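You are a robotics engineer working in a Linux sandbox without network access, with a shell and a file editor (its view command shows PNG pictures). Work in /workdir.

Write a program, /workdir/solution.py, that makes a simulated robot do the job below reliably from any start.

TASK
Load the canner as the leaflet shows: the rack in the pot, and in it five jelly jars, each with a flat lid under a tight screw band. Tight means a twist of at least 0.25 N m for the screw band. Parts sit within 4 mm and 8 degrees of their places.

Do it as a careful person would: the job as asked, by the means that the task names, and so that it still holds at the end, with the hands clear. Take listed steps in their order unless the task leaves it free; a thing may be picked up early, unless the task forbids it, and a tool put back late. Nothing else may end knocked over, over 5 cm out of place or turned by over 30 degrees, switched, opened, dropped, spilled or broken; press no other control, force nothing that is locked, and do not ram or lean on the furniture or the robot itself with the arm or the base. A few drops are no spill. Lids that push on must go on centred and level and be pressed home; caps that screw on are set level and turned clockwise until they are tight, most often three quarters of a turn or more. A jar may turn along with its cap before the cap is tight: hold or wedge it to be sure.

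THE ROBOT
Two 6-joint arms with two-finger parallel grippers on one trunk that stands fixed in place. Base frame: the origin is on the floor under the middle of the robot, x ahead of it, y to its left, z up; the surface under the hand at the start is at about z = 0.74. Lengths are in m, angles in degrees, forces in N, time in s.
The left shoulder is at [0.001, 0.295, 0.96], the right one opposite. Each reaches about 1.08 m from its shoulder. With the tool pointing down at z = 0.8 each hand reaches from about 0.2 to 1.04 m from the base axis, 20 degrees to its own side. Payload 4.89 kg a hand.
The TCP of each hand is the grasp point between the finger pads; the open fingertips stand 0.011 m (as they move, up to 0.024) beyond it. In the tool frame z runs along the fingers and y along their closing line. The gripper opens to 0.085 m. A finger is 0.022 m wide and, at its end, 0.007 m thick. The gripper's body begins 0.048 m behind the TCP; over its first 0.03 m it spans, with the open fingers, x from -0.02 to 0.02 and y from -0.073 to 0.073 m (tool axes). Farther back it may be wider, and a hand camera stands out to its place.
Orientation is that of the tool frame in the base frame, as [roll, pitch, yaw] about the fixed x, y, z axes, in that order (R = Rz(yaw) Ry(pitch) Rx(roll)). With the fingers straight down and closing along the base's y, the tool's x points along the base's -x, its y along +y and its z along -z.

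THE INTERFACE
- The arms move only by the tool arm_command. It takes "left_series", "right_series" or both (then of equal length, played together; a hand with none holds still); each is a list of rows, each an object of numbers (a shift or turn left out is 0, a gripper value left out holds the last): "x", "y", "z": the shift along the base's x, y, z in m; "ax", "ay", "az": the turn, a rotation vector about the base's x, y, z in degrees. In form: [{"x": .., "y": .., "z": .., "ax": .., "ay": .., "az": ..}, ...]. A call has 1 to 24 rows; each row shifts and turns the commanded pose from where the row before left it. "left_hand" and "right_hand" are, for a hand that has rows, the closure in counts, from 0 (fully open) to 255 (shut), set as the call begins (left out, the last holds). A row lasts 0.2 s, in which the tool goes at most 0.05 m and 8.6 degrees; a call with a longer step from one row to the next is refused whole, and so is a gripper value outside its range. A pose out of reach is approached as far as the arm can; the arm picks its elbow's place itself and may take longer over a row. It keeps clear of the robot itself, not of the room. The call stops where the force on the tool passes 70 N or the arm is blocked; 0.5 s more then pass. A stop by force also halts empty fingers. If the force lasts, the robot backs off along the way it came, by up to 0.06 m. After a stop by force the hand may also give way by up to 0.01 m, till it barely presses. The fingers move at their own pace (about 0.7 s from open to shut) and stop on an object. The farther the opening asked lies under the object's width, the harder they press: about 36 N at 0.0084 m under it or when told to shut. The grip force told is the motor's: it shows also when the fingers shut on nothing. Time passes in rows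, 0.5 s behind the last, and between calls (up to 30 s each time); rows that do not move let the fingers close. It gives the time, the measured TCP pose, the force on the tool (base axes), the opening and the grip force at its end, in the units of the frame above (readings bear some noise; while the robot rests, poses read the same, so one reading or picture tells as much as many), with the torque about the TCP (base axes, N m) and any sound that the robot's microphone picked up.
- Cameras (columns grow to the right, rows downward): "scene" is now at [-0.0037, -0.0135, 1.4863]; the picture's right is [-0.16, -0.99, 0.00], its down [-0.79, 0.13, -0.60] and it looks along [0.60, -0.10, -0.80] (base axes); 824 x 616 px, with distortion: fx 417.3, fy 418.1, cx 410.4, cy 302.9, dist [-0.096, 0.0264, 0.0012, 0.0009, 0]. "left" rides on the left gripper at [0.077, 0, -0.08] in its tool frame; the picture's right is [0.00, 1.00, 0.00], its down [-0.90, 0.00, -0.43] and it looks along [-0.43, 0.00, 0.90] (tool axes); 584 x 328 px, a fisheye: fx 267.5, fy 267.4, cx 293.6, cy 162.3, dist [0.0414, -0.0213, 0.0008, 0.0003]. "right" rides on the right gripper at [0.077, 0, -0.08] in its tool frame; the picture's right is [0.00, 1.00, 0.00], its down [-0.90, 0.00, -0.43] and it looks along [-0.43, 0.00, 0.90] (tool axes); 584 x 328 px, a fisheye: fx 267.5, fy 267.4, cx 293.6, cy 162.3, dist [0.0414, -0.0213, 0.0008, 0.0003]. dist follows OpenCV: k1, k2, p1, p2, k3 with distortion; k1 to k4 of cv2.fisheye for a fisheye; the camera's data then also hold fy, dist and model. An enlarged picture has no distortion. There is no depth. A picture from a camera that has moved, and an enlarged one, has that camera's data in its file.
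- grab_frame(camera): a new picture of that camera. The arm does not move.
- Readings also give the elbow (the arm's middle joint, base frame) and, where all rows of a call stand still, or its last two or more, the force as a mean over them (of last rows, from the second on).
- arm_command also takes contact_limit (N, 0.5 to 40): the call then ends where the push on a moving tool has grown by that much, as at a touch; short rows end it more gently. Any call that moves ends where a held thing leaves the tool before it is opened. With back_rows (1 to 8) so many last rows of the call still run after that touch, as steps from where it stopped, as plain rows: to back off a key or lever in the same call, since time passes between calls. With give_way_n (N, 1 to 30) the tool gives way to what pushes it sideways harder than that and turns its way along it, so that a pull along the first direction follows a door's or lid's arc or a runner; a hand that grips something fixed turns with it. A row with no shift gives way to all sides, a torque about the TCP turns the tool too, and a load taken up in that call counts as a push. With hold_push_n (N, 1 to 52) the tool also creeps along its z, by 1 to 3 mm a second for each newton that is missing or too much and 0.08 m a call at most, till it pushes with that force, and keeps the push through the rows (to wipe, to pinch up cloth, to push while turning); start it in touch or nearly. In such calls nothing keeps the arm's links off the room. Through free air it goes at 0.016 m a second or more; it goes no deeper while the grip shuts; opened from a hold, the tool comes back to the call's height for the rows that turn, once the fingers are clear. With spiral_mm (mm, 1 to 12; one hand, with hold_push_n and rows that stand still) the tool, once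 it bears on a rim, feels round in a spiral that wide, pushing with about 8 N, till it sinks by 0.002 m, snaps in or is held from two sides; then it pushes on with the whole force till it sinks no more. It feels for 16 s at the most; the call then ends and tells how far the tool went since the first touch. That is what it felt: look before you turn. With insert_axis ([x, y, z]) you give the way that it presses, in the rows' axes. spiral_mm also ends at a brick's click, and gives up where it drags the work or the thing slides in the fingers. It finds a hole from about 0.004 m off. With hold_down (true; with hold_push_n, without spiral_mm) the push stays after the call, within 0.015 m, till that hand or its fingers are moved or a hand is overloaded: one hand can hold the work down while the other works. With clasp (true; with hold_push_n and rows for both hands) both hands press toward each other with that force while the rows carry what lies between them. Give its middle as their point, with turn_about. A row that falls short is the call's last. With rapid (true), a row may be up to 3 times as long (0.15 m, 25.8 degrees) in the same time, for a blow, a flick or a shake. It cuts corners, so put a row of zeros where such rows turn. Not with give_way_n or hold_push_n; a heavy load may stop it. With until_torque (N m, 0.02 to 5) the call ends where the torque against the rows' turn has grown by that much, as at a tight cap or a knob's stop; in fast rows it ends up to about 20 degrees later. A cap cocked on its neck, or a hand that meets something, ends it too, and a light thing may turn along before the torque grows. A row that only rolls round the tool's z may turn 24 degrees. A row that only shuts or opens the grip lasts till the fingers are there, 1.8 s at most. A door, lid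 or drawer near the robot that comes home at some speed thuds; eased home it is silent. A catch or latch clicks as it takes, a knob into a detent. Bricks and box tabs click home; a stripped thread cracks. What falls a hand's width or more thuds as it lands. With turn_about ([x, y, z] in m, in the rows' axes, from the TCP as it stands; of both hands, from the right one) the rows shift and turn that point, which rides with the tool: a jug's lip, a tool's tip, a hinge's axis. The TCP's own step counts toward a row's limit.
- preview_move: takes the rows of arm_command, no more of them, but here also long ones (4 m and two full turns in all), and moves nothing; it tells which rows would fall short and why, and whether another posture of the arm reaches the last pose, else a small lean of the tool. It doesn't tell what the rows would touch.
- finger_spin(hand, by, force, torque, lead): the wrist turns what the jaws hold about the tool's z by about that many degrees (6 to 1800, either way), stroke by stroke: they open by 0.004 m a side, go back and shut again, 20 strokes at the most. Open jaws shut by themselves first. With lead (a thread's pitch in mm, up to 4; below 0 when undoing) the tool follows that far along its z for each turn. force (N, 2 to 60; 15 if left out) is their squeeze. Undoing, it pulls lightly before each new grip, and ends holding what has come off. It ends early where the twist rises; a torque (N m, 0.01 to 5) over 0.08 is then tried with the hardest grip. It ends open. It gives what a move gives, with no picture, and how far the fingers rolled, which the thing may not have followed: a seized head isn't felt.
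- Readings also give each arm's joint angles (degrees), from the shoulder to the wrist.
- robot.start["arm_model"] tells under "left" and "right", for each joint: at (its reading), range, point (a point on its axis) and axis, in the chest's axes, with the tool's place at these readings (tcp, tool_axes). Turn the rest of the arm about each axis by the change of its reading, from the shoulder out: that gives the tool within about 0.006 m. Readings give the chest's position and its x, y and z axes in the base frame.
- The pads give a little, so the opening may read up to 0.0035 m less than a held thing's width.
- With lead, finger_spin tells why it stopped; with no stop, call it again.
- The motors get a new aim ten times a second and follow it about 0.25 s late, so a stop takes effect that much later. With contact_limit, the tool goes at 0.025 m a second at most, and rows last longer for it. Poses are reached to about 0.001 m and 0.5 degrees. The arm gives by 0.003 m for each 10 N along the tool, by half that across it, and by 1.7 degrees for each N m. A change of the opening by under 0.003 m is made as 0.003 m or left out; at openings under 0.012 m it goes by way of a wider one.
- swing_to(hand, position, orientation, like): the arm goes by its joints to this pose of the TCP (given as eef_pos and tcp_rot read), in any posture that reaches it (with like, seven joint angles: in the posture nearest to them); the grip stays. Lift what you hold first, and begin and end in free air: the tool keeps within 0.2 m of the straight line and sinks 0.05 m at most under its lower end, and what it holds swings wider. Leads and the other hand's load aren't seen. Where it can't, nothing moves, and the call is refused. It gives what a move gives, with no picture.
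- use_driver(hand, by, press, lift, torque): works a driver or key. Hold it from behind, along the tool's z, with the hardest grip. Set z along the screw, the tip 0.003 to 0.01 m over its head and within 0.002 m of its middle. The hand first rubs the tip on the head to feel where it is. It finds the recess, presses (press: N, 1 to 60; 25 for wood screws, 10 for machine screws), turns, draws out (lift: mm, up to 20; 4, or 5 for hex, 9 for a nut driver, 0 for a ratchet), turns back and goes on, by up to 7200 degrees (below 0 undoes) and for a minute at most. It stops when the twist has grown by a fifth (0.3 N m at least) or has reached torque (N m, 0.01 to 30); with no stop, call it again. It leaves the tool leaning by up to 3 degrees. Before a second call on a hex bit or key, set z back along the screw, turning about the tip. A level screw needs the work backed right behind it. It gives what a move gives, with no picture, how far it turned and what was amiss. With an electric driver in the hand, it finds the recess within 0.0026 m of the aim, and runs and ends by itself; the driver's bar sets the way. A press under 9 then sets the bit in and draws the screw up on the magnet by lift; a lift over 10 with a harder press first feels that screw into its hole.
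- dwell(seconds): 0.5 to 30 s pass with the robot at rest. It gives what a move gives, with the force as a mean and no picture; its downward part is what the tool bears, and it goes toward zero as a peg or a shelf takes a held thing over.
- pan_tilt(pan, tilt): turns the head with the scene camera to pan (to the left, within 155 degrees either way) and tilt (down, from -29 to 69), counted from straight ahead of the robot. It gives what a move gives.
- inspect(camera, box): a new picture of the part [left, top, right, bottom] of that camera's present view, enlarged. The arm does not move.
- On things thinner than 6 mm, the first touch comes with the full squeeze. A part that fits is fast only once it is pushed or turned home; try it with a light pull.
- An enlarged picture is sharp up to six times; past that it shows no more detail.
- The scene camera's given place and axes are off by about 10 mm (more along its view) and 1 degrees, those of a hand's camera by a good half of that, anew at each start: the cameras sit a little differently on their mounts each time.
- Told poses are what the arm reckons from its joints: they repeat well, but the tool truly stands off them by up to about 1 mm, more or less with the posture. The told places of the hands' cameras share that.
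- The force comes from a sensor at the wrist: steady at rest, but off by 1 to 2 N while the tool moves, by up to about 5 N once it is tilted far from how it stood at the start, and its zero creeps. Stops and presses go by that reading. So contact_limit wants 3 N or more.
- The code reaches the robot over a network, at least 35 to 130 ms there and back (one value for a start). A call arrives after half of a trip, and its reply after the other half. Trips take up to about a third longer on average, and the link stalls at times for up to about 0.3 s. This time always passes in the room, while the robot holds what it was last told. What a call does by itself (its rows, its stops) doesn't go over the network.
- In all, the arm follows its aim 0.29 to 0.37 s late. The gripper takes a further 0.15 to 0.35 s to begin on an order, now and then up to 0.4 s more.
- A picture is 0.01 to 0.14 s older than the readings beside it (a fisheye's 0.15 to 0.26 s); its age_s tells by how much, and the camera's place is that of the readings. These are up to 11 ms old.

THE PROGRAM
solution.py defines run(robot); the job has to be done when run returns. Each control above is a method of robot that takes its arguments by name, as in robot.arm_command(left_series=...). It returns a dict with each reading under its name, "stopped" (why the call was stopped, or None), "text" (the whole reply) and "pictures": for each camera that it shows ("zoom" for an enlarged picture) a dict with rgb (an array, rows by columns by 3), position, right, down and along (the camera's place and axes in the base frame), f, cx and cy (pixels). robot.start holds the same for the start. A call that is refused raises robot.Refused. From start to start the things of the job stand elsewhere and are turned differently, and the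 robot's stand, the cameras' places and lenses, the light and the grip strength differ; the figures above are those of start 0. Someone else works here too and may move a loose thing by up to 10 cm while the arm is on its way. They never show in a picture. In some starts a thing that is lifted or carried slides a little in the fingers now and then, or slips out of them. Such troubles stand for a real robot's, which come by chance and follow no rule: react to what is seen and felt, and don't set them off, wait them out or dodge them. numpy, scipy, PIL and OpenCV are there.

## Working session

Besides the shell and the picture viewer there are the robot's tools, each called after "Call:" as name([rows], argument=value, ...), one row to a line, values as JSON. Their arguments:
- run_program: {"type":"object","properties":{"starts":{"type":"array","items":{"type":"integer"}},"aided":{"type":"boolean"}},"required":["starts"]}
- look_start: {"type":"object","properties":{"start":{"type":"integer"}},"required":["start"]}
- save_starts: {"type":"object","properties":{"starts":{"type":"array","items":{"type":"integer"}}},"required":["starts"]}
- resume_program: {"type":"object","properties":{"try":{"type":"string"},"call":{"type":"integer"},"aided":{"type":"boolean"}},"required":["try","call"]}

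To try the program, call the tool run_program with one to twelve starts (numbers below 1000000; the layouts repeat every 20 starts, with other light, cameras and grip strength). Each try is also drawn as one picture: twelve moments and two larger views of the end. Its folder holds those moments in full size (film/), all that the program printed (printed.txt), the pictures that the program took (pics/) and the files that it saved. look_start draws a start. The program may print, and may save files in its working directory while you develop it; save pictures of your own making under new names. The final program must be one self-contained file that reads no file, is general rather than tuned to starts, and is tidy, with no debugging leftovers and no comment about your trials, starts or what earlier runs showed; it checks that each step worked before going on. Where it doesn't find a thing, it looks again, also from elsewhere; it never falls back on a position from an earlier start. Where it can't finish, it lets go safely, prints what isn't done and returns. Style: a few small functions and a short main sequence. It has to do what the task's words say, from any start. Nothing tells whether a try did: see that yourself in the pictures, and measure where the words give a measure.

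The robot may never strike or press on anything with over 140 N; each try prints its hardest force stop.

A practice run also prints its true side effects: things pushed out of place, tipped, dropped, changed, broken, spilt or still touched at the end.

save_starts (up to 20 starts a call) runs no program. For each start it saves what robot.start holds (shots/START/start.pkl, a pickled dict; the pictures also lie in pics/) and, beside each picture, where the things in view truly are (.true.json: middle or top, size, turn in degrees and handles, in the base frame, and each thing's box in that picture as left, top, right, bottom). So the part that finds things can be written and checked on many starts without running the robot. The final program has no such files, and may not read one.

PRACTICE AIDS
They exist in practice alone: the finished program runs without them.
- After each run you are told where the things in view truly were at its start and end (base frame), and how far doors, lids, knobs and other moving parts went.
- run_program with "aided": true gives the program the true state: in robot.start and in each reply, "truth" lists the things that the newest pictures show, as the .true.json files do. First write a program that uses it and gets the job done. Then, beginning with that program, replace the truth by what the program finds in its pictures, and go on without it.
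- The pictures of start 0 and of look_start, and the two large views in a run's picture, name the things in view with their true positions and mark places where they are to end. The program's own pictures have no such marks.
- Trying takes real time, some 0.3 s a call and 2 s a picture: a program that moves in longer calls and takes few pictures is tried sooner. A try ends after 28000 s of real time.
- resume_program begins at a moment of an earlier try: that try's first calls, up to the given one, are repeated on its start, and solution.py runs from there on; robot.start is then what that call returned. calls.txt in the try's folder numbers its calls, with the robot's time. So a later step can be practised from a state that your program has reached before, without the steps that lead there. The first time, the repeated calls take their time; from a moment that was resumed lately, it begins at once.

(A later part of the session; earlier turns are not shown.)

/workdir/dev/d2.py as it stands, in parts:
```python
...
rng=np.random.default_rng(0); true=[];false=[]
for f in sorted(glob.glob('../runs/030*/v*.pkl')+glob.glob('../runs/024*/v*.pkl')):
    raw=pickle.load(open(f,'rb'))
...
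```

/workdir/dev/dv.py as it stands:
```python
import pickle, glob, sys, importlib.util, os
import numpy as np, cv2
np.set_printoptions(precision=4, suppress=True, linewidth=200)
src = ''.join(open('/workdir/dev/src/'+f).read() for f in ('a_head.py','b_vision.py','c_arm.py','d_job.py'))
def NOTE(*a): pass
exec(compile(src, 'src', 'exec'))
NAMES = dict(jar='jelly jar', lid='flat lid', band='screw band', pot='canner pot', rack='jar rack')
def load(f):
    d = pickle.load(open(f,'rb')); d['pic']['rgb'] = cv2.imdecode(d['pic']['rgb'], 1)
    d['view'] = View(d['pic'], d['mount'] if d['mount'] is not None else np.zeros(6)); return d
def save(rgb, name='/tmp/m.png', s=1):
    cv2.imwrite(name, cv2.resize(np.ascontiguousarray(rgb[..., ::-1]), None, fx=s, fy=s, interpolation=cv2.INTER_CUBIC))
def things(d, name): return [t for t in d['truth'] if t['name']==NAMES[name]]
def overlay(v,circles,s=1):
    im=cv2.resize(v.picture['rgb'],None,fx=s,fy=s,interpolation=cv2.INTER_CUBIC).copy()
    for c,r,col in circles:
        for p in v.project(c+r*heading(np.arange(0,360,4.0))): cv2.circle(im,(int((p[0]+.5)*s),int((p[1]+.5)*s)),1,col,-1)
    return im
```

Call:
run_program(starts=[61,63,65,67,68,70,74,75,77,60,72,79])

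```text
start 61: the program ran to its end; ended at 832 s after 549 calls; force stops 0; side effects: none; picture: runs/031_start61/film.png
truly, at the start (base frame, m): canner pot middle [0.806, -0.011, 0.79], turned -87.0 degrees; jar rack middle [0.888, 0.318, 0.81], turned 157.0 degrees; jelly jar middle [0.559, -0.109, 0.779], turned 46.0 degrees; flat lid middle [0.882, -0.256, 0.763], turned -93.0 degrees; jelly jar middle [0.596, -0.242, 0.779], turned 10.0 degrees; flat lid middle [0.877, -0.341, 0.763], turned -93.0 degrees; jelly jar middle [0.69, -0.239, 0.779], turned 165.0 degrees; flat lid middle [0.873, -0.426, 0.763], turned -93.0 degrees; jelly jar middle [0.681, -0.377, 0.779], turned 112.0 degrees; flat lid middle [0.796, -0.294, 0.763], turned -93.0 degrees; jelly jar middle [0.603, -0.552, 0.779], turned -6.0 degrees; flat lid middle [0.791, -0.379, 0.763], turned -93.0 degrees; screw band middle [0.611, 0.018, 0.748], turned -91.0 degrees; screw band middle [0.614, 0.166, 0.748], turned -94.0 degrees; screw band middle [0.649, 0.257, 0.748], turned 149.0 degrees; screw band middle [0.645, 0.519, 0.748], turned -19.0 degrees
truly, at the end (base frame, m): canner pot middle [0.806, -0.011, 0.79], turned -87.0 degrees; jar rack middle [0.806, -0.011, 0.814], turned 165.0 degrees; jelly jar middle [0.786, -0.086, 0.793], turned -47.0 degrees; flat lid middle [0.872, -0.054, 0.833], turned -171.0 degrees; jelly jar middle [0.867, 0.039, 0.793], turned -83.0 degrees; flat lid middle [0.867, 0.039, 0.833], turned -177.0 degrees; jelly jar middle [0.871, -0.054, 0.793], turned 91.0 degrees; flat lid middle [0.785, -0.086, 0.833], turned 173.0 degrees; jelly jar middle [0.777, 0.062, 0.793], turned 45.0 degrees; flat lid middle [0.778, 0.062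, 0.833], turned -159.0 degrees; jelly jar middle [0.727, -0.016, 0.793], turned -74.0 degrees; flat lid middle [0.727, -0.016, 0.833], turned -162.0 degrees; screw band middle [0.727, -0.016, 0.828], turned 105.0 degrees; screw band middle [0.777, 0.062, 0.828], turned 106.0 degrees; screw band middle [0.871, -0.054, 0.828], turned -23.0 degrees; screw band middle [0.867, 0.039, 0.828], turned 162.0 degrees
Done: rack into the pot
Done: jars into the rack
Done: lids onto the jars
Done: bands onto the lids
Done: bands tight
Done: rack checked

start 63: the program ran to its end; ended at 867 s after 546 calls; force stops 0; side effects: none; picture: runs/031_start63/film.png
truly, at the start (base frame, m): canner pot middle [0.7, 0.007, 0.79], turned -87.0 degrees; jar rack middle [0.679, 0.312, 0.81], turned 3.0 degrees; jelly jar middle [0.49, -0.033, 0.779], turned 154.0 degrees; flat lid middle [0.789, -0.223, 0.763], turned -86.0 degrees; jelly jar middle [0.596, -0.211, 0.779], turned -96.0 degrees; flat lid middle [0.794, -0.307, 0.763], turned -86.0 degrees; jelly jar middle [0.502, -0.188, 0.779], turned 81.0 degrees; flat lid middle [0.8, -0.392, 0.763], turned -86.0 degrees; jelly jar middle [0.522, -0.483, 0.779], turned -55.0 degrees; flat lid middle [0.708, -0.27, 0.763], turned -86.0 degrees; jelly jar middle [0.578, -0.349, 0.779], turned -69.0 degrees; flat lid middle [0.713, -0.356, 0.763], turned -86.0 degrees; screw band middle [0.498, 0.07, 0.748], turned -83.0 degrees; screw band middle [0.47, 0.159, 0.748], turned -110.0 degrees; screw band middle [0.482, 0.257, 0.748], turned -83.0 degrees; screw band middle [0.503, 0.36, 0.748], turned -99.0 degrees
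truly, at the end (base frame, m): canner pot middle [0.7, 0.007, 0.79], turned -87.0 degrees; jar rack middle [0.701, 0.007, 0.814], turned -14.0 degrees; jelly jar middle [0.779, 0.013, 0.793], turned 97.0 degrees; flat lid middle [0.719, 0.083, 0.833], turned -163.0 degrees; jelly jar middle [0.635, 0.048, 0.793], turned -170.0 degrees; flat lid middle [0.634, 0.048, 0.833], turned -162.0 degrees; jelly jar middle [0.73, -0.064, 0.793], turned -38.0 degrees; flat lid middle [0.73, -0.064, 0.833], turned 155.0 degrees; jelly jar middle [0.719, 0.083, 0.793], turned -131.0 degrees; flat lid middle [0.642, -0.041, 0.833], turned 136.0 degrees; jelly jar middle [0.642, -0.042, 0.793], turned 152.0 degrees; flat lid middle [0.779, 0.013, 0.833], turned -99.0 degrees; screw band middle [0.779, 0.013, 0.828], turned 129.0 degrees; screw band middle [0.73, -0.064, 0.828], turned 31.0 degrees; screw band middle [0.642, -0.042, 0.828], turned 44.0 degrees; screw band middle [0.719, 0.083, 0.828], turned 88.0 degrees
Done: rack into the pot
Done: jars into the rack
Done: lids onto the jars
Done: bands onto the lids
Done: bands tight
Done: rack checked

start 65: the program ran to its end; ended at 781 s after 511 calls; force stops 0; side effects: none; picture: runs/031_start65/film.png
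truly, at the start (base frame, m): canner pot middle [0.763, 0.08, 0.79], turned -84.0 degrees; jar rack middle [0.873, 0.461, 0.81], turned -108.0 degrees; jelly jar middle [0.533, -0.174, 0.779], turned 101.0 degrees; flat lid middle [0.854, -0.16, 0.763], turned -99.0 degrees; jelly jar middle [0.561, -0.059, 0.779], turned 28.0 degrees; flat lid middle [0.84, -0.244, 0.763], turned -99.0 degrees; jelly jar middle [0.551, -0.476, 0.779], turned 126.0 degrees; flat lid middle [0.826, -0.327, 0.763], turned -99.0 degrees; jelly jar middle [0.647, -0.207, 0.779], turned -109.0 degrees; flat lid middle [0.764, -0.188, 0.763], turned -99.0 degrees; jelly jar middle [0.605, -0.342, 0.779], turned 156.0 degrees; flat lid middle [0.75, -0.272, 0.763], turned -99.0 degrees; screw band middle [0.538, 0.114, 0.748], turned -150.0 degrees; screw band middle [0.661, 0.323, 0.748], turned 165.0 degrees; screw band middle [0.544, 0.261, 0.748], turned -72.0 degrees; screw band middle [0.551, 0.376, 0.748], turned -89.0 degrees
truly, at the end (base frame, m): canner pot middle [0.763, 0.08, 0.79], turned -84.0 degrees; jar rack middle [0.764, 0.081, 0.814], turned -156.0 degrees; jelly jar middle [0.842, 0.09, 0.793], turned -50.0 degrees; flat lid middle [0.842, 0.089, 0.833], turned 111.0 degrees; jelly jar middle [0.796, 0.01, 0.793], turned -118.0 degrees; flat lid middle [0.78, 0.158, 0.833], turned 133.0 degrees; jelly jar middle [0.779, 0.158, 0.793], turned -2.0 degrees; flat lid middle [0.796, 0.01, 0.833], turned 112.0 degrees; jelly jar middle [0.696, 0.119, 0.793], turned 129.0 degrees; flat lid middle [0.696, 0.119, 0.833], turned 147.0 degrees; jelly jar middle [0.706, 0.028, 0.793], turned 27.0 degrees; flat lid middle [0.706, 0.028, 0.833], turned 129.0 degrees;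 screw band middle [0.706, 0.028, 0.828], turned -19.0 degrees; screw band middle [0.696, 0.119, 0.828], turned -51.0 degrees; screw band middle [0.779, 0.158, 0.828], turned 58.0 degrees; screw band middle [0.796, 0.01, 0.828], turned 26.0 degrees
Done: rack into the pot
Done: jars into the rack
Done: lids onto the jars
Done: bands onto the lids
Done: bands tight
Done: rack checked

start 67: the program ran to its end; ended at 797 s after 541 calls; force stops 0; side effects: none; picture: runs/031_start67/film.png
truly, at the start (base frame, m): canner pot middle [0.76, 0.087, 0.79], turned 90.0 degrees; jar rack middle [0.915, 0.448, 0.81], turned -143.0 degrees; jelly jar middle [0.549, 0.011, 0.779], turned -69.0 degrees; flat lid middle [0.843, -0.183, 0.763], turned -87.0 degrees; jelly jar middle [0.636, -0.308, 0.779], turned -79.0 degrees; flat lid middle [0.847, -0.268, 0.763], turned -87.0 degrees; jelly jar middle [0.583, -0.154, 0.779], turned 95.0 degrees; flat lid middle [0.851, -0.353, 0.763], turned -87.0 degrees; jelly jar middle [0.552, -0.248, 0.779], turned -77.0 degrees; flat lid middle [0.761, -0.229, 0.763], turned -87.0 degrees; jelly jar middle [0.571, -0.426, 0.779], turned 65.0 degrees; flat lid middle [0.765, -0.315, 0.763], turned -87.0 degrees; screw band middle [0.516, 0.12, 0.748], turned 113.0 degrees; screw band middle [0.543, 0.222, 0.748], turned -96.0 degrees; screw band middle [0.552, 0.3, 0.748], turned -90.0 degrees; screw band middle [0.576, 0.511, 0.748], turned 11.0 degrees
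truly, at the end (base frame, m): canner pot middle [0.76, 0.087, 0.79], turned 90.0 degrees; jar rack middle [0.762, 0.088, 0.814], turned -163.0 degrees; jelly jar middle [0.787, 0.163, 0.793], turned 178.0 degrees; flat lid middle [0.841, 0.087, 0.833], turned 145.0 degrees; jelly jar middle [0.698, 0.043, 0.793], turned 172.0 degrees; flat lid middle [0.787, 0.163, 0.833], turned 161.0 degrees; jelly jar middle [0.785, 0.014, 0.793], turned -26.0 degrees; flat lid middle [0.785, 0.014, 0.833], turned 154.0 degrees; jelly jar middle [0.698, 0.134, 0.793], turned 172.0 degrees; flat lid middle [0.697, 0.134, 0.833], turned 166.0 degrees; jelly jar middle [0.841, 0.087, 0.793], turned -34.0 degrees; flat lid middle [0.698, 0.042, 0.833], turned 167.0 degrees; screw band middle [0.698, 0.043, 0.828], turned -89.0 degrees; screw band middle [0.698, 0.134, 0.828], turned 56.0 degrees; screw band middle [0.787, 0.163, 0.828], turned 62.0 degrees; screw band middle [0.841, 0.087, 0.828], turned 146.0 degrees
Trying again: the rack slipped out.
Done: rack into the pot
Done: jars into the rack
Done: lids onto the jars
Done: bands onto the lids
Done: bands tight
Done: rack checked

start 68: the program ran to its end; ended at 827 s after 514 calls; force stops 0; side effects: none; picture: runs/031_start68/film.png
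truly, at the start (base frame, m): canner pot middle [0.642, 0.0, 0.79], turned -90.0 degrees; jar rack middle [0.757, 0.294, 0.81], turned 93.0 degrees; jelly jar middle [0.45, -0.023, 0.779], turned -77.0 degrees; flat lid middle [0.713, -0.252, 0.763], turned -90.0 degrees; jelly jar middle [0.412, -0.168, 0.779], turned 131.0 degrees; flat lid middle [0.713, -0.337, 0.763], turned -90.0 degrees; jelly jar middle [0.446, -0.275, 0.779], turned -100.0 degrees; flat lid middle [0.713, -0.422, 0.763], turned -90.0 degrees; jelly jar middle [0.536, -0.34, 0.779], turned 14.0 degrees; flat lid middle [0.629, -0.294, 0.763], turned -90.0 degrees; jelly jar middle [0.515, -0.497, 0.779], turned -96.0 degrees; flat lid middle [0.629, -0.38, 0.763], turned -90.0 degrees; screw band middle [0.462, 0.073, 0.748], turned -102.0 degrees; screw band middle [0.445, 0.362, 0.748], turned 152.0 degrees; screw band middle [0.556, 0.246, 0.748], turned 99.0 degrees; screw band middle [0.455, 0.243, 0.748], turned 86.0 degrees
truly, at the end (base frame, m): canner pot middle [0.642, 0.0, 0.79], turned -90.0 degrees; jar rack middle [0.643, 0.0, 0.814], turned 53.0 degrees; jelly jar middle [0.666, -0.074, 0.793], turned 159.0 degrees; flat lid middle [0.666, -0.074, 0.833], turned -175.0 degrees; jelly jar middle [0.579, 0.048, 0.793], turned 23.0 degrees; flat lid middle [0.579, -0.045, 0.833], turned 144.0 degrees; jelly jar middle [0.72, -0.001, 0.793], turned 173.0 degrees; flat lid middle [0.58, 0.048, 0.833], turned 155.0 degrees; jelly jar middle [0.58, -0.045, 0.793], turned -108.0 degrees; flat lid middle [0.667, 0.075, 0.833], turned 149.0 degrees; jelly jar middle [0.667, 0.075, 0.793], turned 143.0 degrees; flat lid middle [0.72, -0.001, 0.833], turned 173.0 degrees; screw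 band middle [0.667, 0.075, 0.828], turned 119.0 degrees; screw band middle [0.58, -0.045, 0.828], turned -73.0 degrees; screw band middle [0.72, -0.001, 0.828], turned -94.0 degrees; screw band middle [0.666, -0.074, 0.828], turned -95.0 degrees
Done: rack into the pot
Done: jars into the rack
Done: lids onto the jars
Done: bands onto the lids
Done: bands tight
Done: rack checked

start 70: the program ran to its end; ended at 844 s after 552 calls; force stops 0; side effects: none; picture: runs/031_start70/film.png
truly, at the start (base frame, m): canner pot middle [0.598, 0.117, 0.79], turned 180.0 degrees; jar rack middle [0.636, 0.402, 0.81], turned -86.0 degrees; jelly jar middle [0.569, -0.067, 0.779], turned 69.0 degrees; flat lid middle [0.663, -0.184, 0.763], turned -85.0 degrees; jelly jar middle [0.452, -0.095, 0.779], turned 2.0 degrees; flat lid middle [0.67, -0.269, 0.763], turned -85.0 degrees; jelly jar middle [0.39, -0.208, 0.779], turned 1.0 degrees; flat lid middle [0.677, -0.353, 0.763], turned -85.0 degrees; jelly jar middle [0.487, -0.32, 0.779], turned 113.0 degrees; flat lid middle [0.583, -0.232, 0.763], turned -85.0 degrees; jelly jar middle [0.441, -0.449, 0.779], turned 80.0 degrees; flat lid middle [0.59, -0.318, 0.763], turned -85.0 degrees; screw band middle [0.396, 0.002, 0.748], turned -86.0 degrees; screw band middle [0.387, 0.159, 0.748], turned -105.0 degrees; screw band middle [0.446, 0.297, 0.748], turned -87.0 degrees; screw band middle [0.382, 0.389, 0.748], turned 38.0 degrees
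truly, at the end (base frame, m): canner pot middle [0.598, 0.117, 0.79], turned 180.0 degrees; jar rack middle [0.598, 0.118, 0.814], turned -108.0 degrees; jelly jar middle [0.597, 0.039, 0.793], turned -20.0 degrees; flat lid middle [0.644, 0.182, 0.833], turned -135.0 degrees; jelly jar middle [0.522, 0.094, 0.793], turned -89.0 degrees; flat lid middle [0.552, 0.181, 0.833], turned 170.0 degrees; jelly jar middle [0.644, 0.181, 0.793], turned -50.0 degrees; flat lid middle [0.672, 0.092, 0.833], turned -168.0 degrees; jelly jar middle [0.672, 0.092, 0.793], turned 27.0 degrees; flat lid middle [0.522, 0.095, 0.833], turned -179.0 degrees; jelly jar middle [0.553, 0.182, 0.793], turned -21.0 degrees; flat lid middle [0.597, 0.04, 0.833], turned 178.0 degrees; screw band middle [0.597, 0.039, 0.828], turned 84.0 degrees; screw band middle [0.522, 0.094, 0.828], turned 67.0 degrees; screw band middle [0.644, 0.181, 0.828], turned 129.0 degrees; screw band middle [0.672, 0.092, 0.828], turned -150.0 degrees
Done: rack into the pot
Done: jars into the rack
Done: lids onto the jars
Done: bands onto the lids
Done: bands tight
Done: rack checked

start 74: the program ran to its end; ended at 882 s after 537 calls; force stops 0; side effects: none; picture: runs/031_start74/film.png
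truly, at the start (base frame, m): canner pot middle [0.593, -0.074, 0.79], turned -88.0 degrees; jar rack middle [0.733, 0.272, 0.81], turned -37.0 degrees; jelly jar middle [0.409, -0.153, 0.779], turned -87.0 degrees; flat lid middle [0.684, -0.288, 0.763], turned -93.0 degrees; jelly jar middle [0.392, -0.278, 0.779], turned -154.0 degrees; flat lid middle [0.68, -0.373, 0.763], turned -93.0 degrees; jelly jar middle [0.429, -0.483, 0.779], turned 83.0 degrees; flat lid middle [0.676, -0.458, 0.763], turned -93.0 degrees; jelly jar middle [0.409, -0.385, 0.779], turned -43.0 degrees; flat lid middle [0.598, -0.326, 0.763], turned -93.0 degrees; jelly jar middle [0.484, -0.291, 0.779], turned 99.0 degrees; flat lid middle [0.594, -0.412, 0.763], turned -93.0 degrees; screw band middle [0.387, -0.058, 0.748], turned -109.0 degrees; screw band middle [0.396, 0.047, 0.748], turned -62.0 degrees; screw band middle [0.427, 0.143, 0.748], turned -87.0 degrees; screw band middle [0.399, 0.259, 0.748], turned 153.0 degrees
truly, at the end (base frame, m): canner pot middle [0.593, -0.074, 0.79], turned -88.0 degrees; jar rack middle [0.592, -0.074, 0.814], turned -87.0 degrees; jelly jar middle [0.67, -0.071, 0.793], turned 174.0 degrees; flat lid middle [0.612, 0.003, 0.833], turned 141.0 degrees; jelly jar middle [0.62, -0.148, 0.793], turned 80.0 degrees; flat lid middle [0.528, -0.032, 0.833], turned 146.0 degrees; jelly jar middle [0.531, -0.123, 0.793], turned -21.0 degrees; flat lid middle [0.669, -0.071, 0.833], turned 169.0 degrees; jelly jar middle [0.528, -0.031, 0.793], turned -166.0 degrees; flat lid middle [0.62, -0.148, 0.833], turned 137.0 degrees; jelly jar middle [0.612, 0.003, 0.793], turned -37.0 degrees; flat lid middle [0.531, -0.123, 0.833], turned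 167.0 degrees; screw band middle [0.528, -0.031, 0.828], turned 31.0 degrees; screw band middle [0.62, -0.148, 0.828], turned 74.0 degrees; screw band middle [0.531, -0.123, 0.828], turned 75.0 degrees; screw band middle [0.612, 0.003, 0.828], turned -72.0 degrees
Done: rack into the pot
Done: jars into the rack
Done: lids onto the jars
Done: bands onto the lids
Done: bands tight
Done: rack checked

start 75: the program ran to its end; ended at 911 s after 585 calls; force stops 0; side effects: none; picture: runs/031_start75/film.png
truly, at the start (base frame, m): canner pot middle [0.744, -0.139, 0.79], turned -90.0 degrees; jar rack middle [0.892, 0.212, 0.81], turned -155.0 degrees; jelly jar middle [0.624, -0.386, 0.779], turned 93.0 degrees; flat lid middle [0.841, -0.379, 0.763], turned -107.0 degrees; jelly jar middle [0.551, -0.283, 0.779], turned -64.0 degrees; flat lid middle [0.817, -0.46, 0.763], turned -107.0 degrees; jelly jar middle [0.56, -0.612, 0.779], turned -168.0 degrees; flat lid middle [0.793, -0.542, 0.763], turned -107.0 degrees; jelly jar middle [0.542, -0.471, 0.779], turned 1.0 degrees; flat lid middle [0.749, -0.395, 0.763], turned -107.0 degrees; jelly jar middle [0.689, -0.646, 0.779], turned -126.0 degrees; flat lid middle [0.724, -0.478, 0.763], turned -107.0 degrees; screw band middle [0.516, -0.154, 0.748], turned 82.0 degrees; screw band middle [0.546, -0.014, 0.748], turned -98.0 degrees; screw band middle [0.657, 0.199, 0.748], turned -116.0 degrees; screw band middle [0.549, 0.153, 0.748], turned -102.0 degrees
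truly, at the end (base frame, m): canner pot middle [0.744, -0.139, 0.79], turned -90.0 degrees; jar rack middle [0.743, -0.14, 0.814], turned -162.0 degrees; jelly jar middle [0.82, -0.14, 0.793], turned -25.0 degrees; flat lid middle [0.765, -0.064, 0.833], turned 133.0 degrees; jelly jar middle [0.767, -0.213, 0.793], turned 160.0 degrees; flat lid middle [0.82, -0.14, 0.833], turned 105.0 degrees; jelly jar middle [0.766, -0.064, 0.793], turned 77.0 degrees; flat lid middle [0.767, -0.213, 0.833], turned 112.0 degrees; jelly jar middle [0.68, -0.186, 0.793], turned -139.0 degrees; flat lid middle [0.68, -0.185, 0.833], turned 111.0 degrees; jelly jar middle [0.68, -0.095, 0.793], turned 102.0 degrees; flat lid middle [0.68, -0.094, 0.833], turned 124.0 degrees; screw band middle [0.68, -0.186, 0.828], turned -159.0 degrees; screw band middle [0.68, -0.095, 0.828], turned 38.0 degrees; screw band middle [0.82, -0.14, 0.828], turned 9.0 degrees; screw band middle [0.766, -0.064, 0.828], turned 49.0 degrees
Done: rack into the pot
Trying again: the jar slipped out.
Trying again: the jaws missed the jar.
Trying again: the jar does not show where it should be.
Trying again: the jaws missed the jar.
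Done: jars into the rack
Done: lids onto the jars
Done: bands onto the lids
Done: bands tight
Done: rack checked

start 77: the program ran to its end; ended at 892 s after 577 calls; force stops 0; side effects: none; picture: runs/031_start77/film.png
truly, at the start (base frame, m): canner pot middle [0.807, -0.067, 0.79], turned -99.0 degrees; jar rack middle [0.899, 0.375, 0.81], turned -103.0 degrees; jelly jar middle [0.593, -0.171, 0.779], turned -94.0 degrees; flat lid middle [0.916, -0.338, 0.763], turned -90.0 degrees; jelly jar middle [0.6, -0.255, 0.779], turned -95.0 degrees; flat lid middle [0.916, -0.423, 0.763], turned -90.0 degrees; jelly jar middle [0.704, -0.359, 0.779], turned -172.0 degrees; flat lid middle [0.916, -0.508, 0.763], turned -90.0 degrees; jelly jar middle [0.749, -0.618, 0.779], turned -140.0 degrees; flat lid middle [0.832, -0.38, 0.763], turned -90.0 degrees; jelly jar middle [0.692, -0.477, 0.779], turned 53.0 degrees; flat lid middle [0.832, -0.466, 0.763], turned -90.0 degrees; screw band middle [0.599, -0.021, 0.748], turned -96.0 degrees; screw band middle [0.608, 0.073, 0.748], turned -96.0 degrees; screw band middle [0.594, 0.161, 0.748], turned -90.0 degrees; screw band middle [0.624, 0.259, 0.748], turned -99.0 degrees
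truly, at the end (base frame, m): canner pot middle [0.807, -0.067, 0.79], turned -99.0 degrees; jar rack middle [0.808, -0.066, 0.814], turned -99.0 degrees; jelly jar middle [0.884, -0.079, 0.793], turned 145.0 degrees; flat lid middle [0.845, 0.002, 0.833], turned -158.0 degrees; jelly jar middle [0.844, 0.003, 0.793], turned -159.0 degrees; flat lid middle [0.753, -0.012, 0.833], turned 23.0 degrees; jelly jar middle [0.754, -0.012, 0.793], turned -61.0 degrees; flat lid middle [0.884, -0.079, 0.833], turned 121.0 degrees; jelly jar middle [0.82, -0.142, 0.793], turned 91.0 degrees; flat lid middle [0.739, -0.1, 0.833], turned 159.0 degrees; jelly jar middle [0.739, -0.1, 0.793], turned -57.0 degrees; flat lid middle [0.819, -0.142, 0.833], turned 138.0 degrees; screw band middle [0.82, -0.142, 0.828], turned 34.0 degrees; screw band middle [0.754, -0.012, 0.828], turned -81.0 degrees; screw band middle [0.739, -0.1, 0.828], turned 59.0 degrees; screw band middle [0.844, 0.003, 0.828], turned 98.0 degrees
Done: rack into the pot
Done: jars into the rack
Done: lids onto the jars
Done: bands onto the lids
Trying again: the capped jar slipped out.
Trying again: the capped jar slipped out.
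Done: bands tight
Done: rack checked

start 60: the program ran to its end; ended at 899 s after 613 calls; force stops 0; side effects: none; picture: runs/031_start60/film.png
truly, at the start (base frame, m): canner pot middle [0.617, -0.112, 0.79], turned -86.0 degrees; jar rack middle [0.636, 0.226, 0.81], turned -86.0 degrees; jelly jar middle [0.404, -0.205, 0.779], turned -89.0 degrees; flat lid middle [0.689, -0.353, 0.763], turned -80.0 degrees; jelly jar middle [0.369, -0.292, 0.779], turned 113.0 degrees; flat lid middle [0.704, -0.437, 0.763], turned -80.0 degrees; jelly jar middle [0.438, -0.402, 0.779], turned -143.0 degrees; flat lid middle [0.72, -0.52, 0.763], turned -80.0 degrees; jelly jar middle [0.488, -0.526, 0.779], turned 44.0 degrees; flat lid middle [0.614, -0.41, 0.763], turned -80.0 degrees; jelly jar middle [0.479, -0.627, 0.779], turned -16.0 degrees; flat lid middle [0.63, -0.494, 0.763], turned -80.0 degrees; screw band middle [0.399, -0.106, 0.748], turned -105.0 degrees; screw band middle [0.431, -0.016, 0.748], turned -91.0 degrees; screw band middle [0.409, 0.086, 0.748], turned 26.0 degrees; screw band middle [0.57, 0.426, 0.748], turned 95.0 degrees
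truly, at the end (base frame, m): canner pot middle [0.617, -0.112, 0.79], turned -86.0 degrees; jar rack middle [0.617, -0.111, 0.814], turned -86.0 degrees; jelly jar middle [0.636, -0.036, 0.793], turned 130.0 degrees; flat lid middle [0.55, -0.069, 0.833], turned 132.0 degrees; jelly jar middle [0.694, -0.106, 0.793], turned 146.0 degrees; flat lid middle [0.636, -0.035, 0.833], turned 141.0 degrees; jelly jar middle [0.55, -0.069, 0.793], turned 69.0 degrees; flat lid middle [0.694, -0.106, 0.833], turned -41.0 degrees; jelly jar middle [0.558, -0.161, 0.793], turned -111.0 degrees; flat lid middle [0.558, -0.161, 0.833], turned 134.0 degrees; jelly jar middle [0.647, -0.183, 0.793], turned -147.0 degrees; flat lid middle [0.647, -0.182, 0.833], turned 147.0 degrees; screw band middle [0.647, -0.183, 0.828], turned 28.0 degrees; screw band middle [0.558, -0.161, 0.828], turned 13.0 degrees; screw band middle [0.55, -0.069, 0.828], turned 140.0 degrees; screw band middle [0.694, -0.106, 0.828], turned 34.0 degrees
Done: rack into the pot
Done: jars into the rack
Trying again: the lid does not stay in its place.
Trying again: the lid is not to be found.
Done: lids onto the jars
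Done: bands onto the lids
Done: bands tight
Done: rack checked

start 72: the program ran to its end; ended at 896 s after 531 calls; force stops 0; side effects: none; picture: runs/031_start72/film.png
truly, at the start (base frame, m): canner pot middle [0.781, 0.01, 0.79], turned -91.0 degrees; jar rack middle [0.957, 0.309, 0.81], turned 94.0 degrees; jelly jar middle [0.582, -0.053, 0.779], turned -86.0 degrees; flat lid middle [0.893, -0.224, 0.763], turned -95.0 degrees; jelly jar middle [0.587, -0.221, 0.779], turned -41.0 degrees; flat lid middle [0.886, -0.309, 0.763], turned -95.0 degrees; jelly jar middle [0.689, -0.229, 0.779], turned 4.0 degrees; flat lid middle [0.879, -0.394, 0.763], turned -95.0 degrees; jelly jar middle [0.589, -0.478, 0.779], turned -70.0 degrees; flat lid middle [0.806, -0.259, 0.763], turned -95.0 degrees; jelly jar middle [0.634, -0.378, 0.779], turned -113.0 degrees; flat lid middle [0.799, -0.345, 0.763], turned -95.0 degrees; screw band middle [0.593, 0.145, 0.748], turned -93.0 degrees; screw band middle [0.679, 0.258, 0.748], turned -90.0 degrees; screw band middle [0.699, 0.406, 0.748], turned -175.0 degrees; screw band middle [0.584, 0.374, 0.748], turned 27.0 degrees
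truly, at the end (base frame, m): canner pot middle [0.781, 0.01, 0.79], turned -91.0 degrees; jar rack middle [0.78, 0.011, 0.814], turned 52.0 degrees; jelly jar middle [0.716, -0.033, 0.793], turned 146.0 degrees; flat lid middle [0.802, -0.065, 0.833], turned 138.0 degrees; jelly jar middle [0.801, -0.065, 0.793], turned -171.0 degrees; flat lid middle [0.716, -0.033, 0.833], turned 137.0 degrees; jelly jar middle [0.718, 0.059, 0.793], turned -80.0 degrees; flat lid middle [0.718, 0.059, 0.833], turned 178.0 degrees; jelly jar middle [0.858, 0.008, 0.793], turned -121.0 degrees; flat lid middle [0.807, 0.083, 0.833], turned 168.0 degrees; jelly jar middle [0.807, 0.083, 0.793], turned 152.0 degrees; flat lid middle [0.858, 0.008, 0.833], turned 178.0 degrees; screw band middle [0.807, 0.083, 0.828], turned 75.0 degrees; screw band middle [0.858, 0.008, 0.828], turned 85.0 degrees; screw band middle [0.801, -0.065, 0.828], turned -42.0 degrees; screw band middle [0.718, 0.059, 0.828], turned -150.0 degrees
Trying again: the views of the rack do not agree.
Done: rack into the pot
Done: jars into the rack
Done: lids onto the jars
Done: bands onto the lids
Done: bands tight
Done: rack checked

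start 79: the program ran to its end; ended at 816 s after 515 calls; force stops 0; side effects: none; picture: runs/031_start79/film.png
truly, at the start (base frame, m): canner pot middle [0.72, 0.022, 0.79], turned -97.0 degrees; jar rack middle [0.803, 0.36, 0.81], turned 107.0 degrees; jelly jar middle [0.5, -0.1, 0.779], turned -75.0 degrees; flat lid middle [0.787, -0.214, 0.763], turned -81.0 degrees; jelly jar middle [0.49, -0.207, 0.779], turned -84.0 degrees; flat lid middle [0.801, -0.298, 0.763], turned -81.0 degrees; jelly jar middle [0.593, -0.203, 0.779], turned -12.0 degrees; flat lid middle [0.814, -0.382, 0.763], turned -81.0 degrees; jelly jar middle [0.487, -0.362, 0.779], turned 1.0 degrees; flat lid middle [0.711, -0.269, 0.763], turned -81.0 degrees; jelly jar middle [0.601, -0.376, 0.779], turned -168.0 degrees; flat lid middle [0.725, -0.354, 0.763], turned -81.0 degrees; screw band middle [0.504, -0.002, 0.748], turned 75.0 degrees; screw band middle [0.491, 0.09, 0.748], turned -96.0 degrees; screw band middle [0.507, 0.225, 0.748], turned -86.0 degrees; screw band middle [0.544, 0.413, 0.748], turned -67.0 degrees
truly, at the end (base frame, m): canner pot middle [0.72, 0.022, 0.79], turned -97.0 degrees; jar rack middle [0.721, 0.022, 0.814], turned 45.0 degrees; jelly jar middle [0.798, 0.01, 0.793], turned -170.0 degrees; flat lid middle [0.652, -0.014, 0.833], turned 120.0 degrees; jelly jar middle [0.734, -0.054, 0.793], turned 134.0 degrees; flat lid middle [0.734, -0.054, 0.833], turned 139.0 degrees; jelly jar middle [0.652, -0.014, 0.793], turned -169.0 degrees; flat lid middle [0.665, 0.077, 0.833], turned 179.0 degrees; jelly jar middle [0.665, 0.077, 0.793], turned -103.0 degrees; flat lid middle [0.756, 0.092, 0.833], turned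 -156.0 degrees; jelly jar middle [0.756, 0.092, 0.793], turned 118.0 degrees; flat lid middle [0.797, 0.01, 0.833], turned -174.0 degrees; screw band middle [0.756, 0.092, 0.828], turned -95.0 degrees; screw band middle [0.798, 0.01, 0.828], turned 71.0 degrees; screw band middle [0.734, -0.054, 0.828], turned 40.0 degrees; screw band middle [0.652, -0.014, 0.828], turned 37.0 degrees
Done: rack into the pot
Done: jars into the rack
Done: lids onto the jars
Done: bands onto the lids
Done: bands tight
Done: rack checked
```

```bash
cd /workdir; ls runs/031_start61; cat dev/b8.py
```

```text
calls.txt
film
film.png
pics
printed.txt
solution.py
from dv import *
for run in sys.argv[1:]:
    fs=sorted(glob.glob(run+'/v*.pkl')); d=pickle.load(open(fs[-1],'rb'))
    r=things(d,'rack')[0]; p=things(d,'pot')[0]; S=seats(np.array(r['centre']),r['yaw']+90)
    print(run,'rack-pot %.1f'%(apart(r['centre'],p['centre'])*1000),(r['yaw']-p['yaw']+90+18)%36-18,'jars',[(round(min(apart(s,j['centre']) for s in S)*1000,1),j['tilt']) for j in things(d,'jar')],'bands',[(b['centre'][2],b['tilt']) for b in things(d,'band')])
```

```bash
cd /workdir; ls runs/031_start75/film runs/031_start75/pics | head -40; ls runs/031_start75/pics | wc -l; cat runs/031_start75/printed.txt; head -c 600 runs/031_start75/pics/$(ls runs/031_start75/pics | grep json | sed -n 5p)
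```

```text
runs/031_start75/film:
00_0s.png
01_28s.png
02_66s.png
03_111s.png
04_160s.png
05_227s.png
06_298s.png
07_414s.png
08_548s.png
09_679s.png
10_795s.png
11_911s.png

runs/031_start75/pics:
000_left.json
000_left.png
000_right.json
000_right.png
000_scene.json
000_scene.png
005_scene.json
005_scene.png
007_scene.json
007_scene.png
009_left.json
009_left.png
011_left.json
011_left.png
014_left.json
014_left.png
016_left.json
016_left.png
019_left.json
019_left.png
021_left.json
021_left.png
024_left.json
024_left.png
026_left.json
256
Done: rack into the pot
Trying again: the jar slipped out.
Trying again: the jaws missed the jar.
Trying again: the jar does not show where it should be.
Trying again: the jaws missed the jar.
Done: jars into the rack
Done: lids onto the jars
Done: bands onto the lids
Done: bands tight
Done: rack checked
{"position": [0.0028, -0.0106, 1.4944], "right": [-0.1183, -0.993, 0.0], "down": [-0.7318, 0.0872, -0.6759], "along": [0.6712, -0.08, -0.737], "f": 401.7, "cx": 410.4, "cy": 302.9, "fy": 402.5, "dist": [-0.096, 0.0264, 0.0012, 0.0009, 0], "model": "radial", "age_s": 0.032}
```

View /workdir/runs/031_start75/film.png

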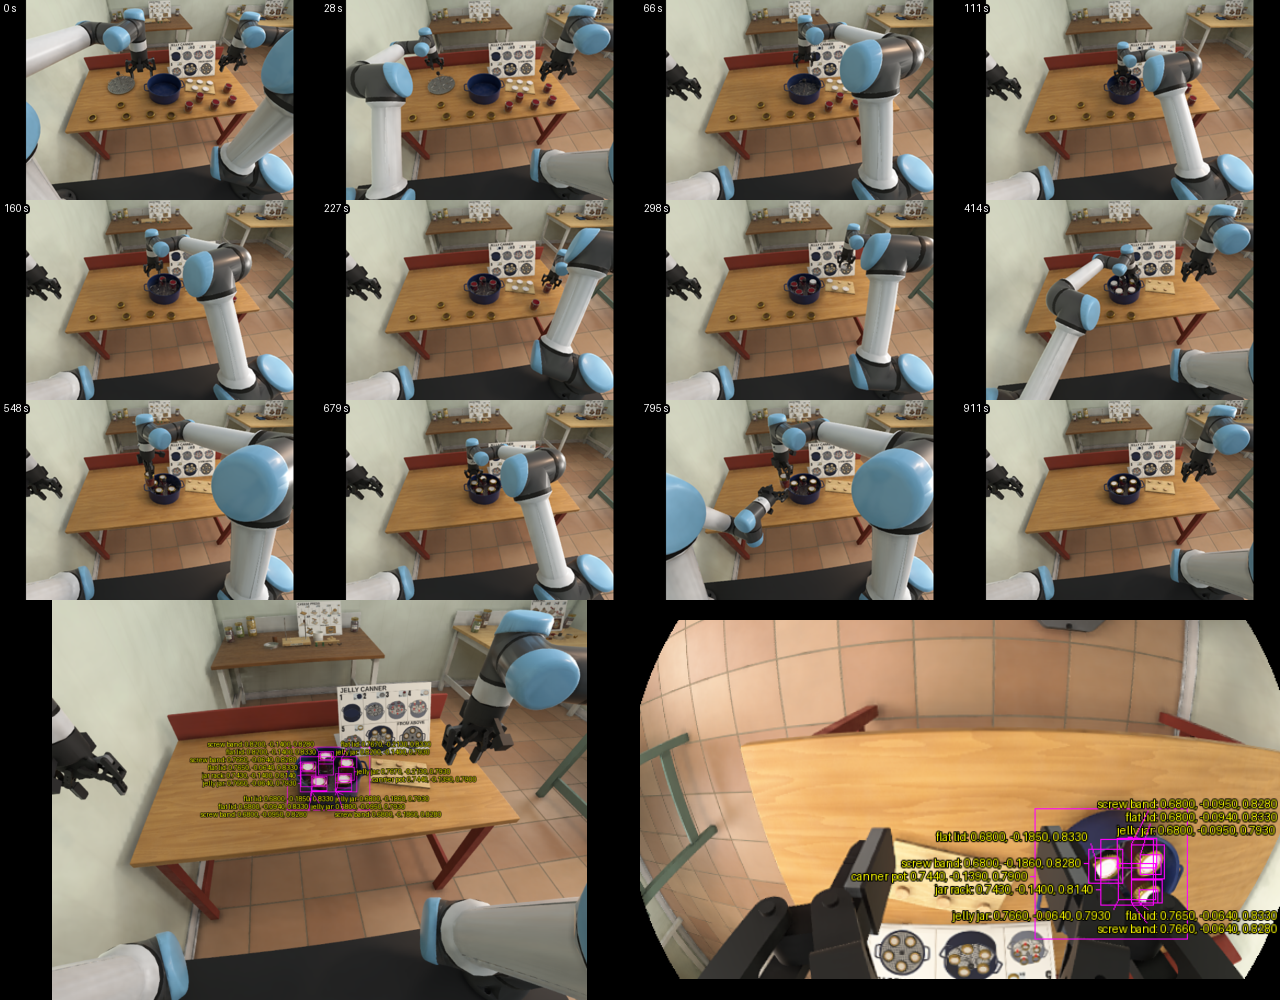

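```bash
cd /workdir/dev; cat > m1.py <<'EOF'
import sys,glob,cv2,numpy as np,json,os
run,a,b=sys.argv[1],int(sys.argv[2]),int(sys.argv[3]); H=int(sys.argv[4]) if len(sys.argv)>4 else 230
ims=[]
for f in sorted(glob.glob('../runs/'+run+'/pics/*.png')):
    n=int(os.path.basename(f).split('_')[0])
    if a<=n<=b:
        im=cv2.imread(f); im=cv2.resize(im,(int(H*im.shape[1]/im.shape[0]),H),interpolation=cv2.INTER_AREA)
        p=json.load(open(f[:-4]+'.json'))['position']
        cv2.putText(im,'%d %.2f %.2f %.2f'%(n,*p),(3,14),0,0.45,(255,255,0),1); ims.append(im)
rows=[];cur=[]
for im in ims:
    if sum(i.shape[1] for i in cur)+im.shape[1]>1700: rows.append(cur);cur=[]
    cur.append(im)
rows.append(cur)
W=max(sum(i.shape[1] for i in r) for r in rows)
cv2.imwrite('/tmp/m.png',np.vstack([np.pad(np.hstack(r),((0,0),(0,W-sum(i.shape[1] for i in r)),(0,0))) for r in rows]))
EOF
ls ../runs/031_start75/pics | grep png | xargs | cut -c1-2000; awk 'NR%10==0' ../runs/031_start75/calls.txt | head -20 | xargs; python3 m1.py 031_start75 88 165
```

```text
000_left.png 000_right.png 000_scene.png 005_scene.png 007_scene.png 009_left.png 011_left.png 014_left.png 016_left.png 019_left.png 021_left.png 024_left.png 026_left.png 043_right.png 045_right.png 048_right.png 050_right.png 053_right.png 056_scene.png 058_right.png 061_zoom.png 068_zoom.png 069_right.png 076_zoom.png 078_right.png 080_zoom.png 088_zoom.png 089_right.png 095_zoom.png 099_right.png 101_zoom.png 111_right.png 113_zoom.png 116_zoom.png 125_right.png 128_zoom.png 130_zoom.png 134_right.png 136_zoom.png 138_zoom.png 148_right.png 150_zoom.png 152_right.png 154_zoom.png 161_zoom.png 162_right.png 168_zoom.png 170_right.png 172_zoom.png 179_zoom.png 180_right.png 186_zoom.png 188_right.png 190_zoom.png 197_zoom.png 198_right.png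 203_zoom.png 207_scene.png 209_right.png 211_zoom.png 218_zoom.png 223_zoom.png 225_right.png 227_zoom.png 234_zoom.png 239_zoom.png 241_right.png 243_zoom.png 250_zoom.png 255_zoom.png 257_right.png 259_zoom.png 266_zoom.png 271_zoom.png 278_zoom.png 283_zoom.png 285_right.png 287_zoom.png 294_zoom.png 299_zoom.png 302_scene.png 304_left.png 306_zoom.png 312_zoom.png 320_zoom.png 322_left.png 324_zoom.png 330_zoom.png 337_zoom.png 339_left.png 341_zoom.png 347_zoom.png 352_zoom.png 356_right.png 358_zoom.png 364_zoom.png 370_zoom.png 372_right.png 374_zoom.png 381_zoom.png 387_zoom.png 389_zoom.png 410_zoom.png 430_zoom.png 431_right.png 437_zoom.png 440_zoom.png 461_zoom.png 479_zoom.png 480_right.png 485_zoom.png 488_zoom.png 506_zoom.png 526_zoom.png 527_right.png 532_zoom.png 535_zoom.png 552_zoom.png 572_zoom.png 573_right.png 578_zoom.png 581_zoom.png 598_zoom.png 618_zoom.png 619_right.png 624_zoom.png 626_right.png 637_right.png
10 11.7 s grab_frame 20 28.2 s grab_frame 30 43.6 s arm_command 40 63.6 s arm_command 50 75.6 s inspect 60 91.2 s arm_command 70 103.0 s arm_command 80 122.7 s arm_command 90 138.4 s arm_command 100 152.1 s arm_command 110 171.6 s grab_frame 120 189.1 s arm_command 130 203.2 s arm_command 140 218.3 s inspect 150 233.7 s inspect 160 246.6 s inspect 170 262.5 s arm_command 180 275.0 s arm_command 190 288.1 s inspect 200 300.1 s inspect
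```

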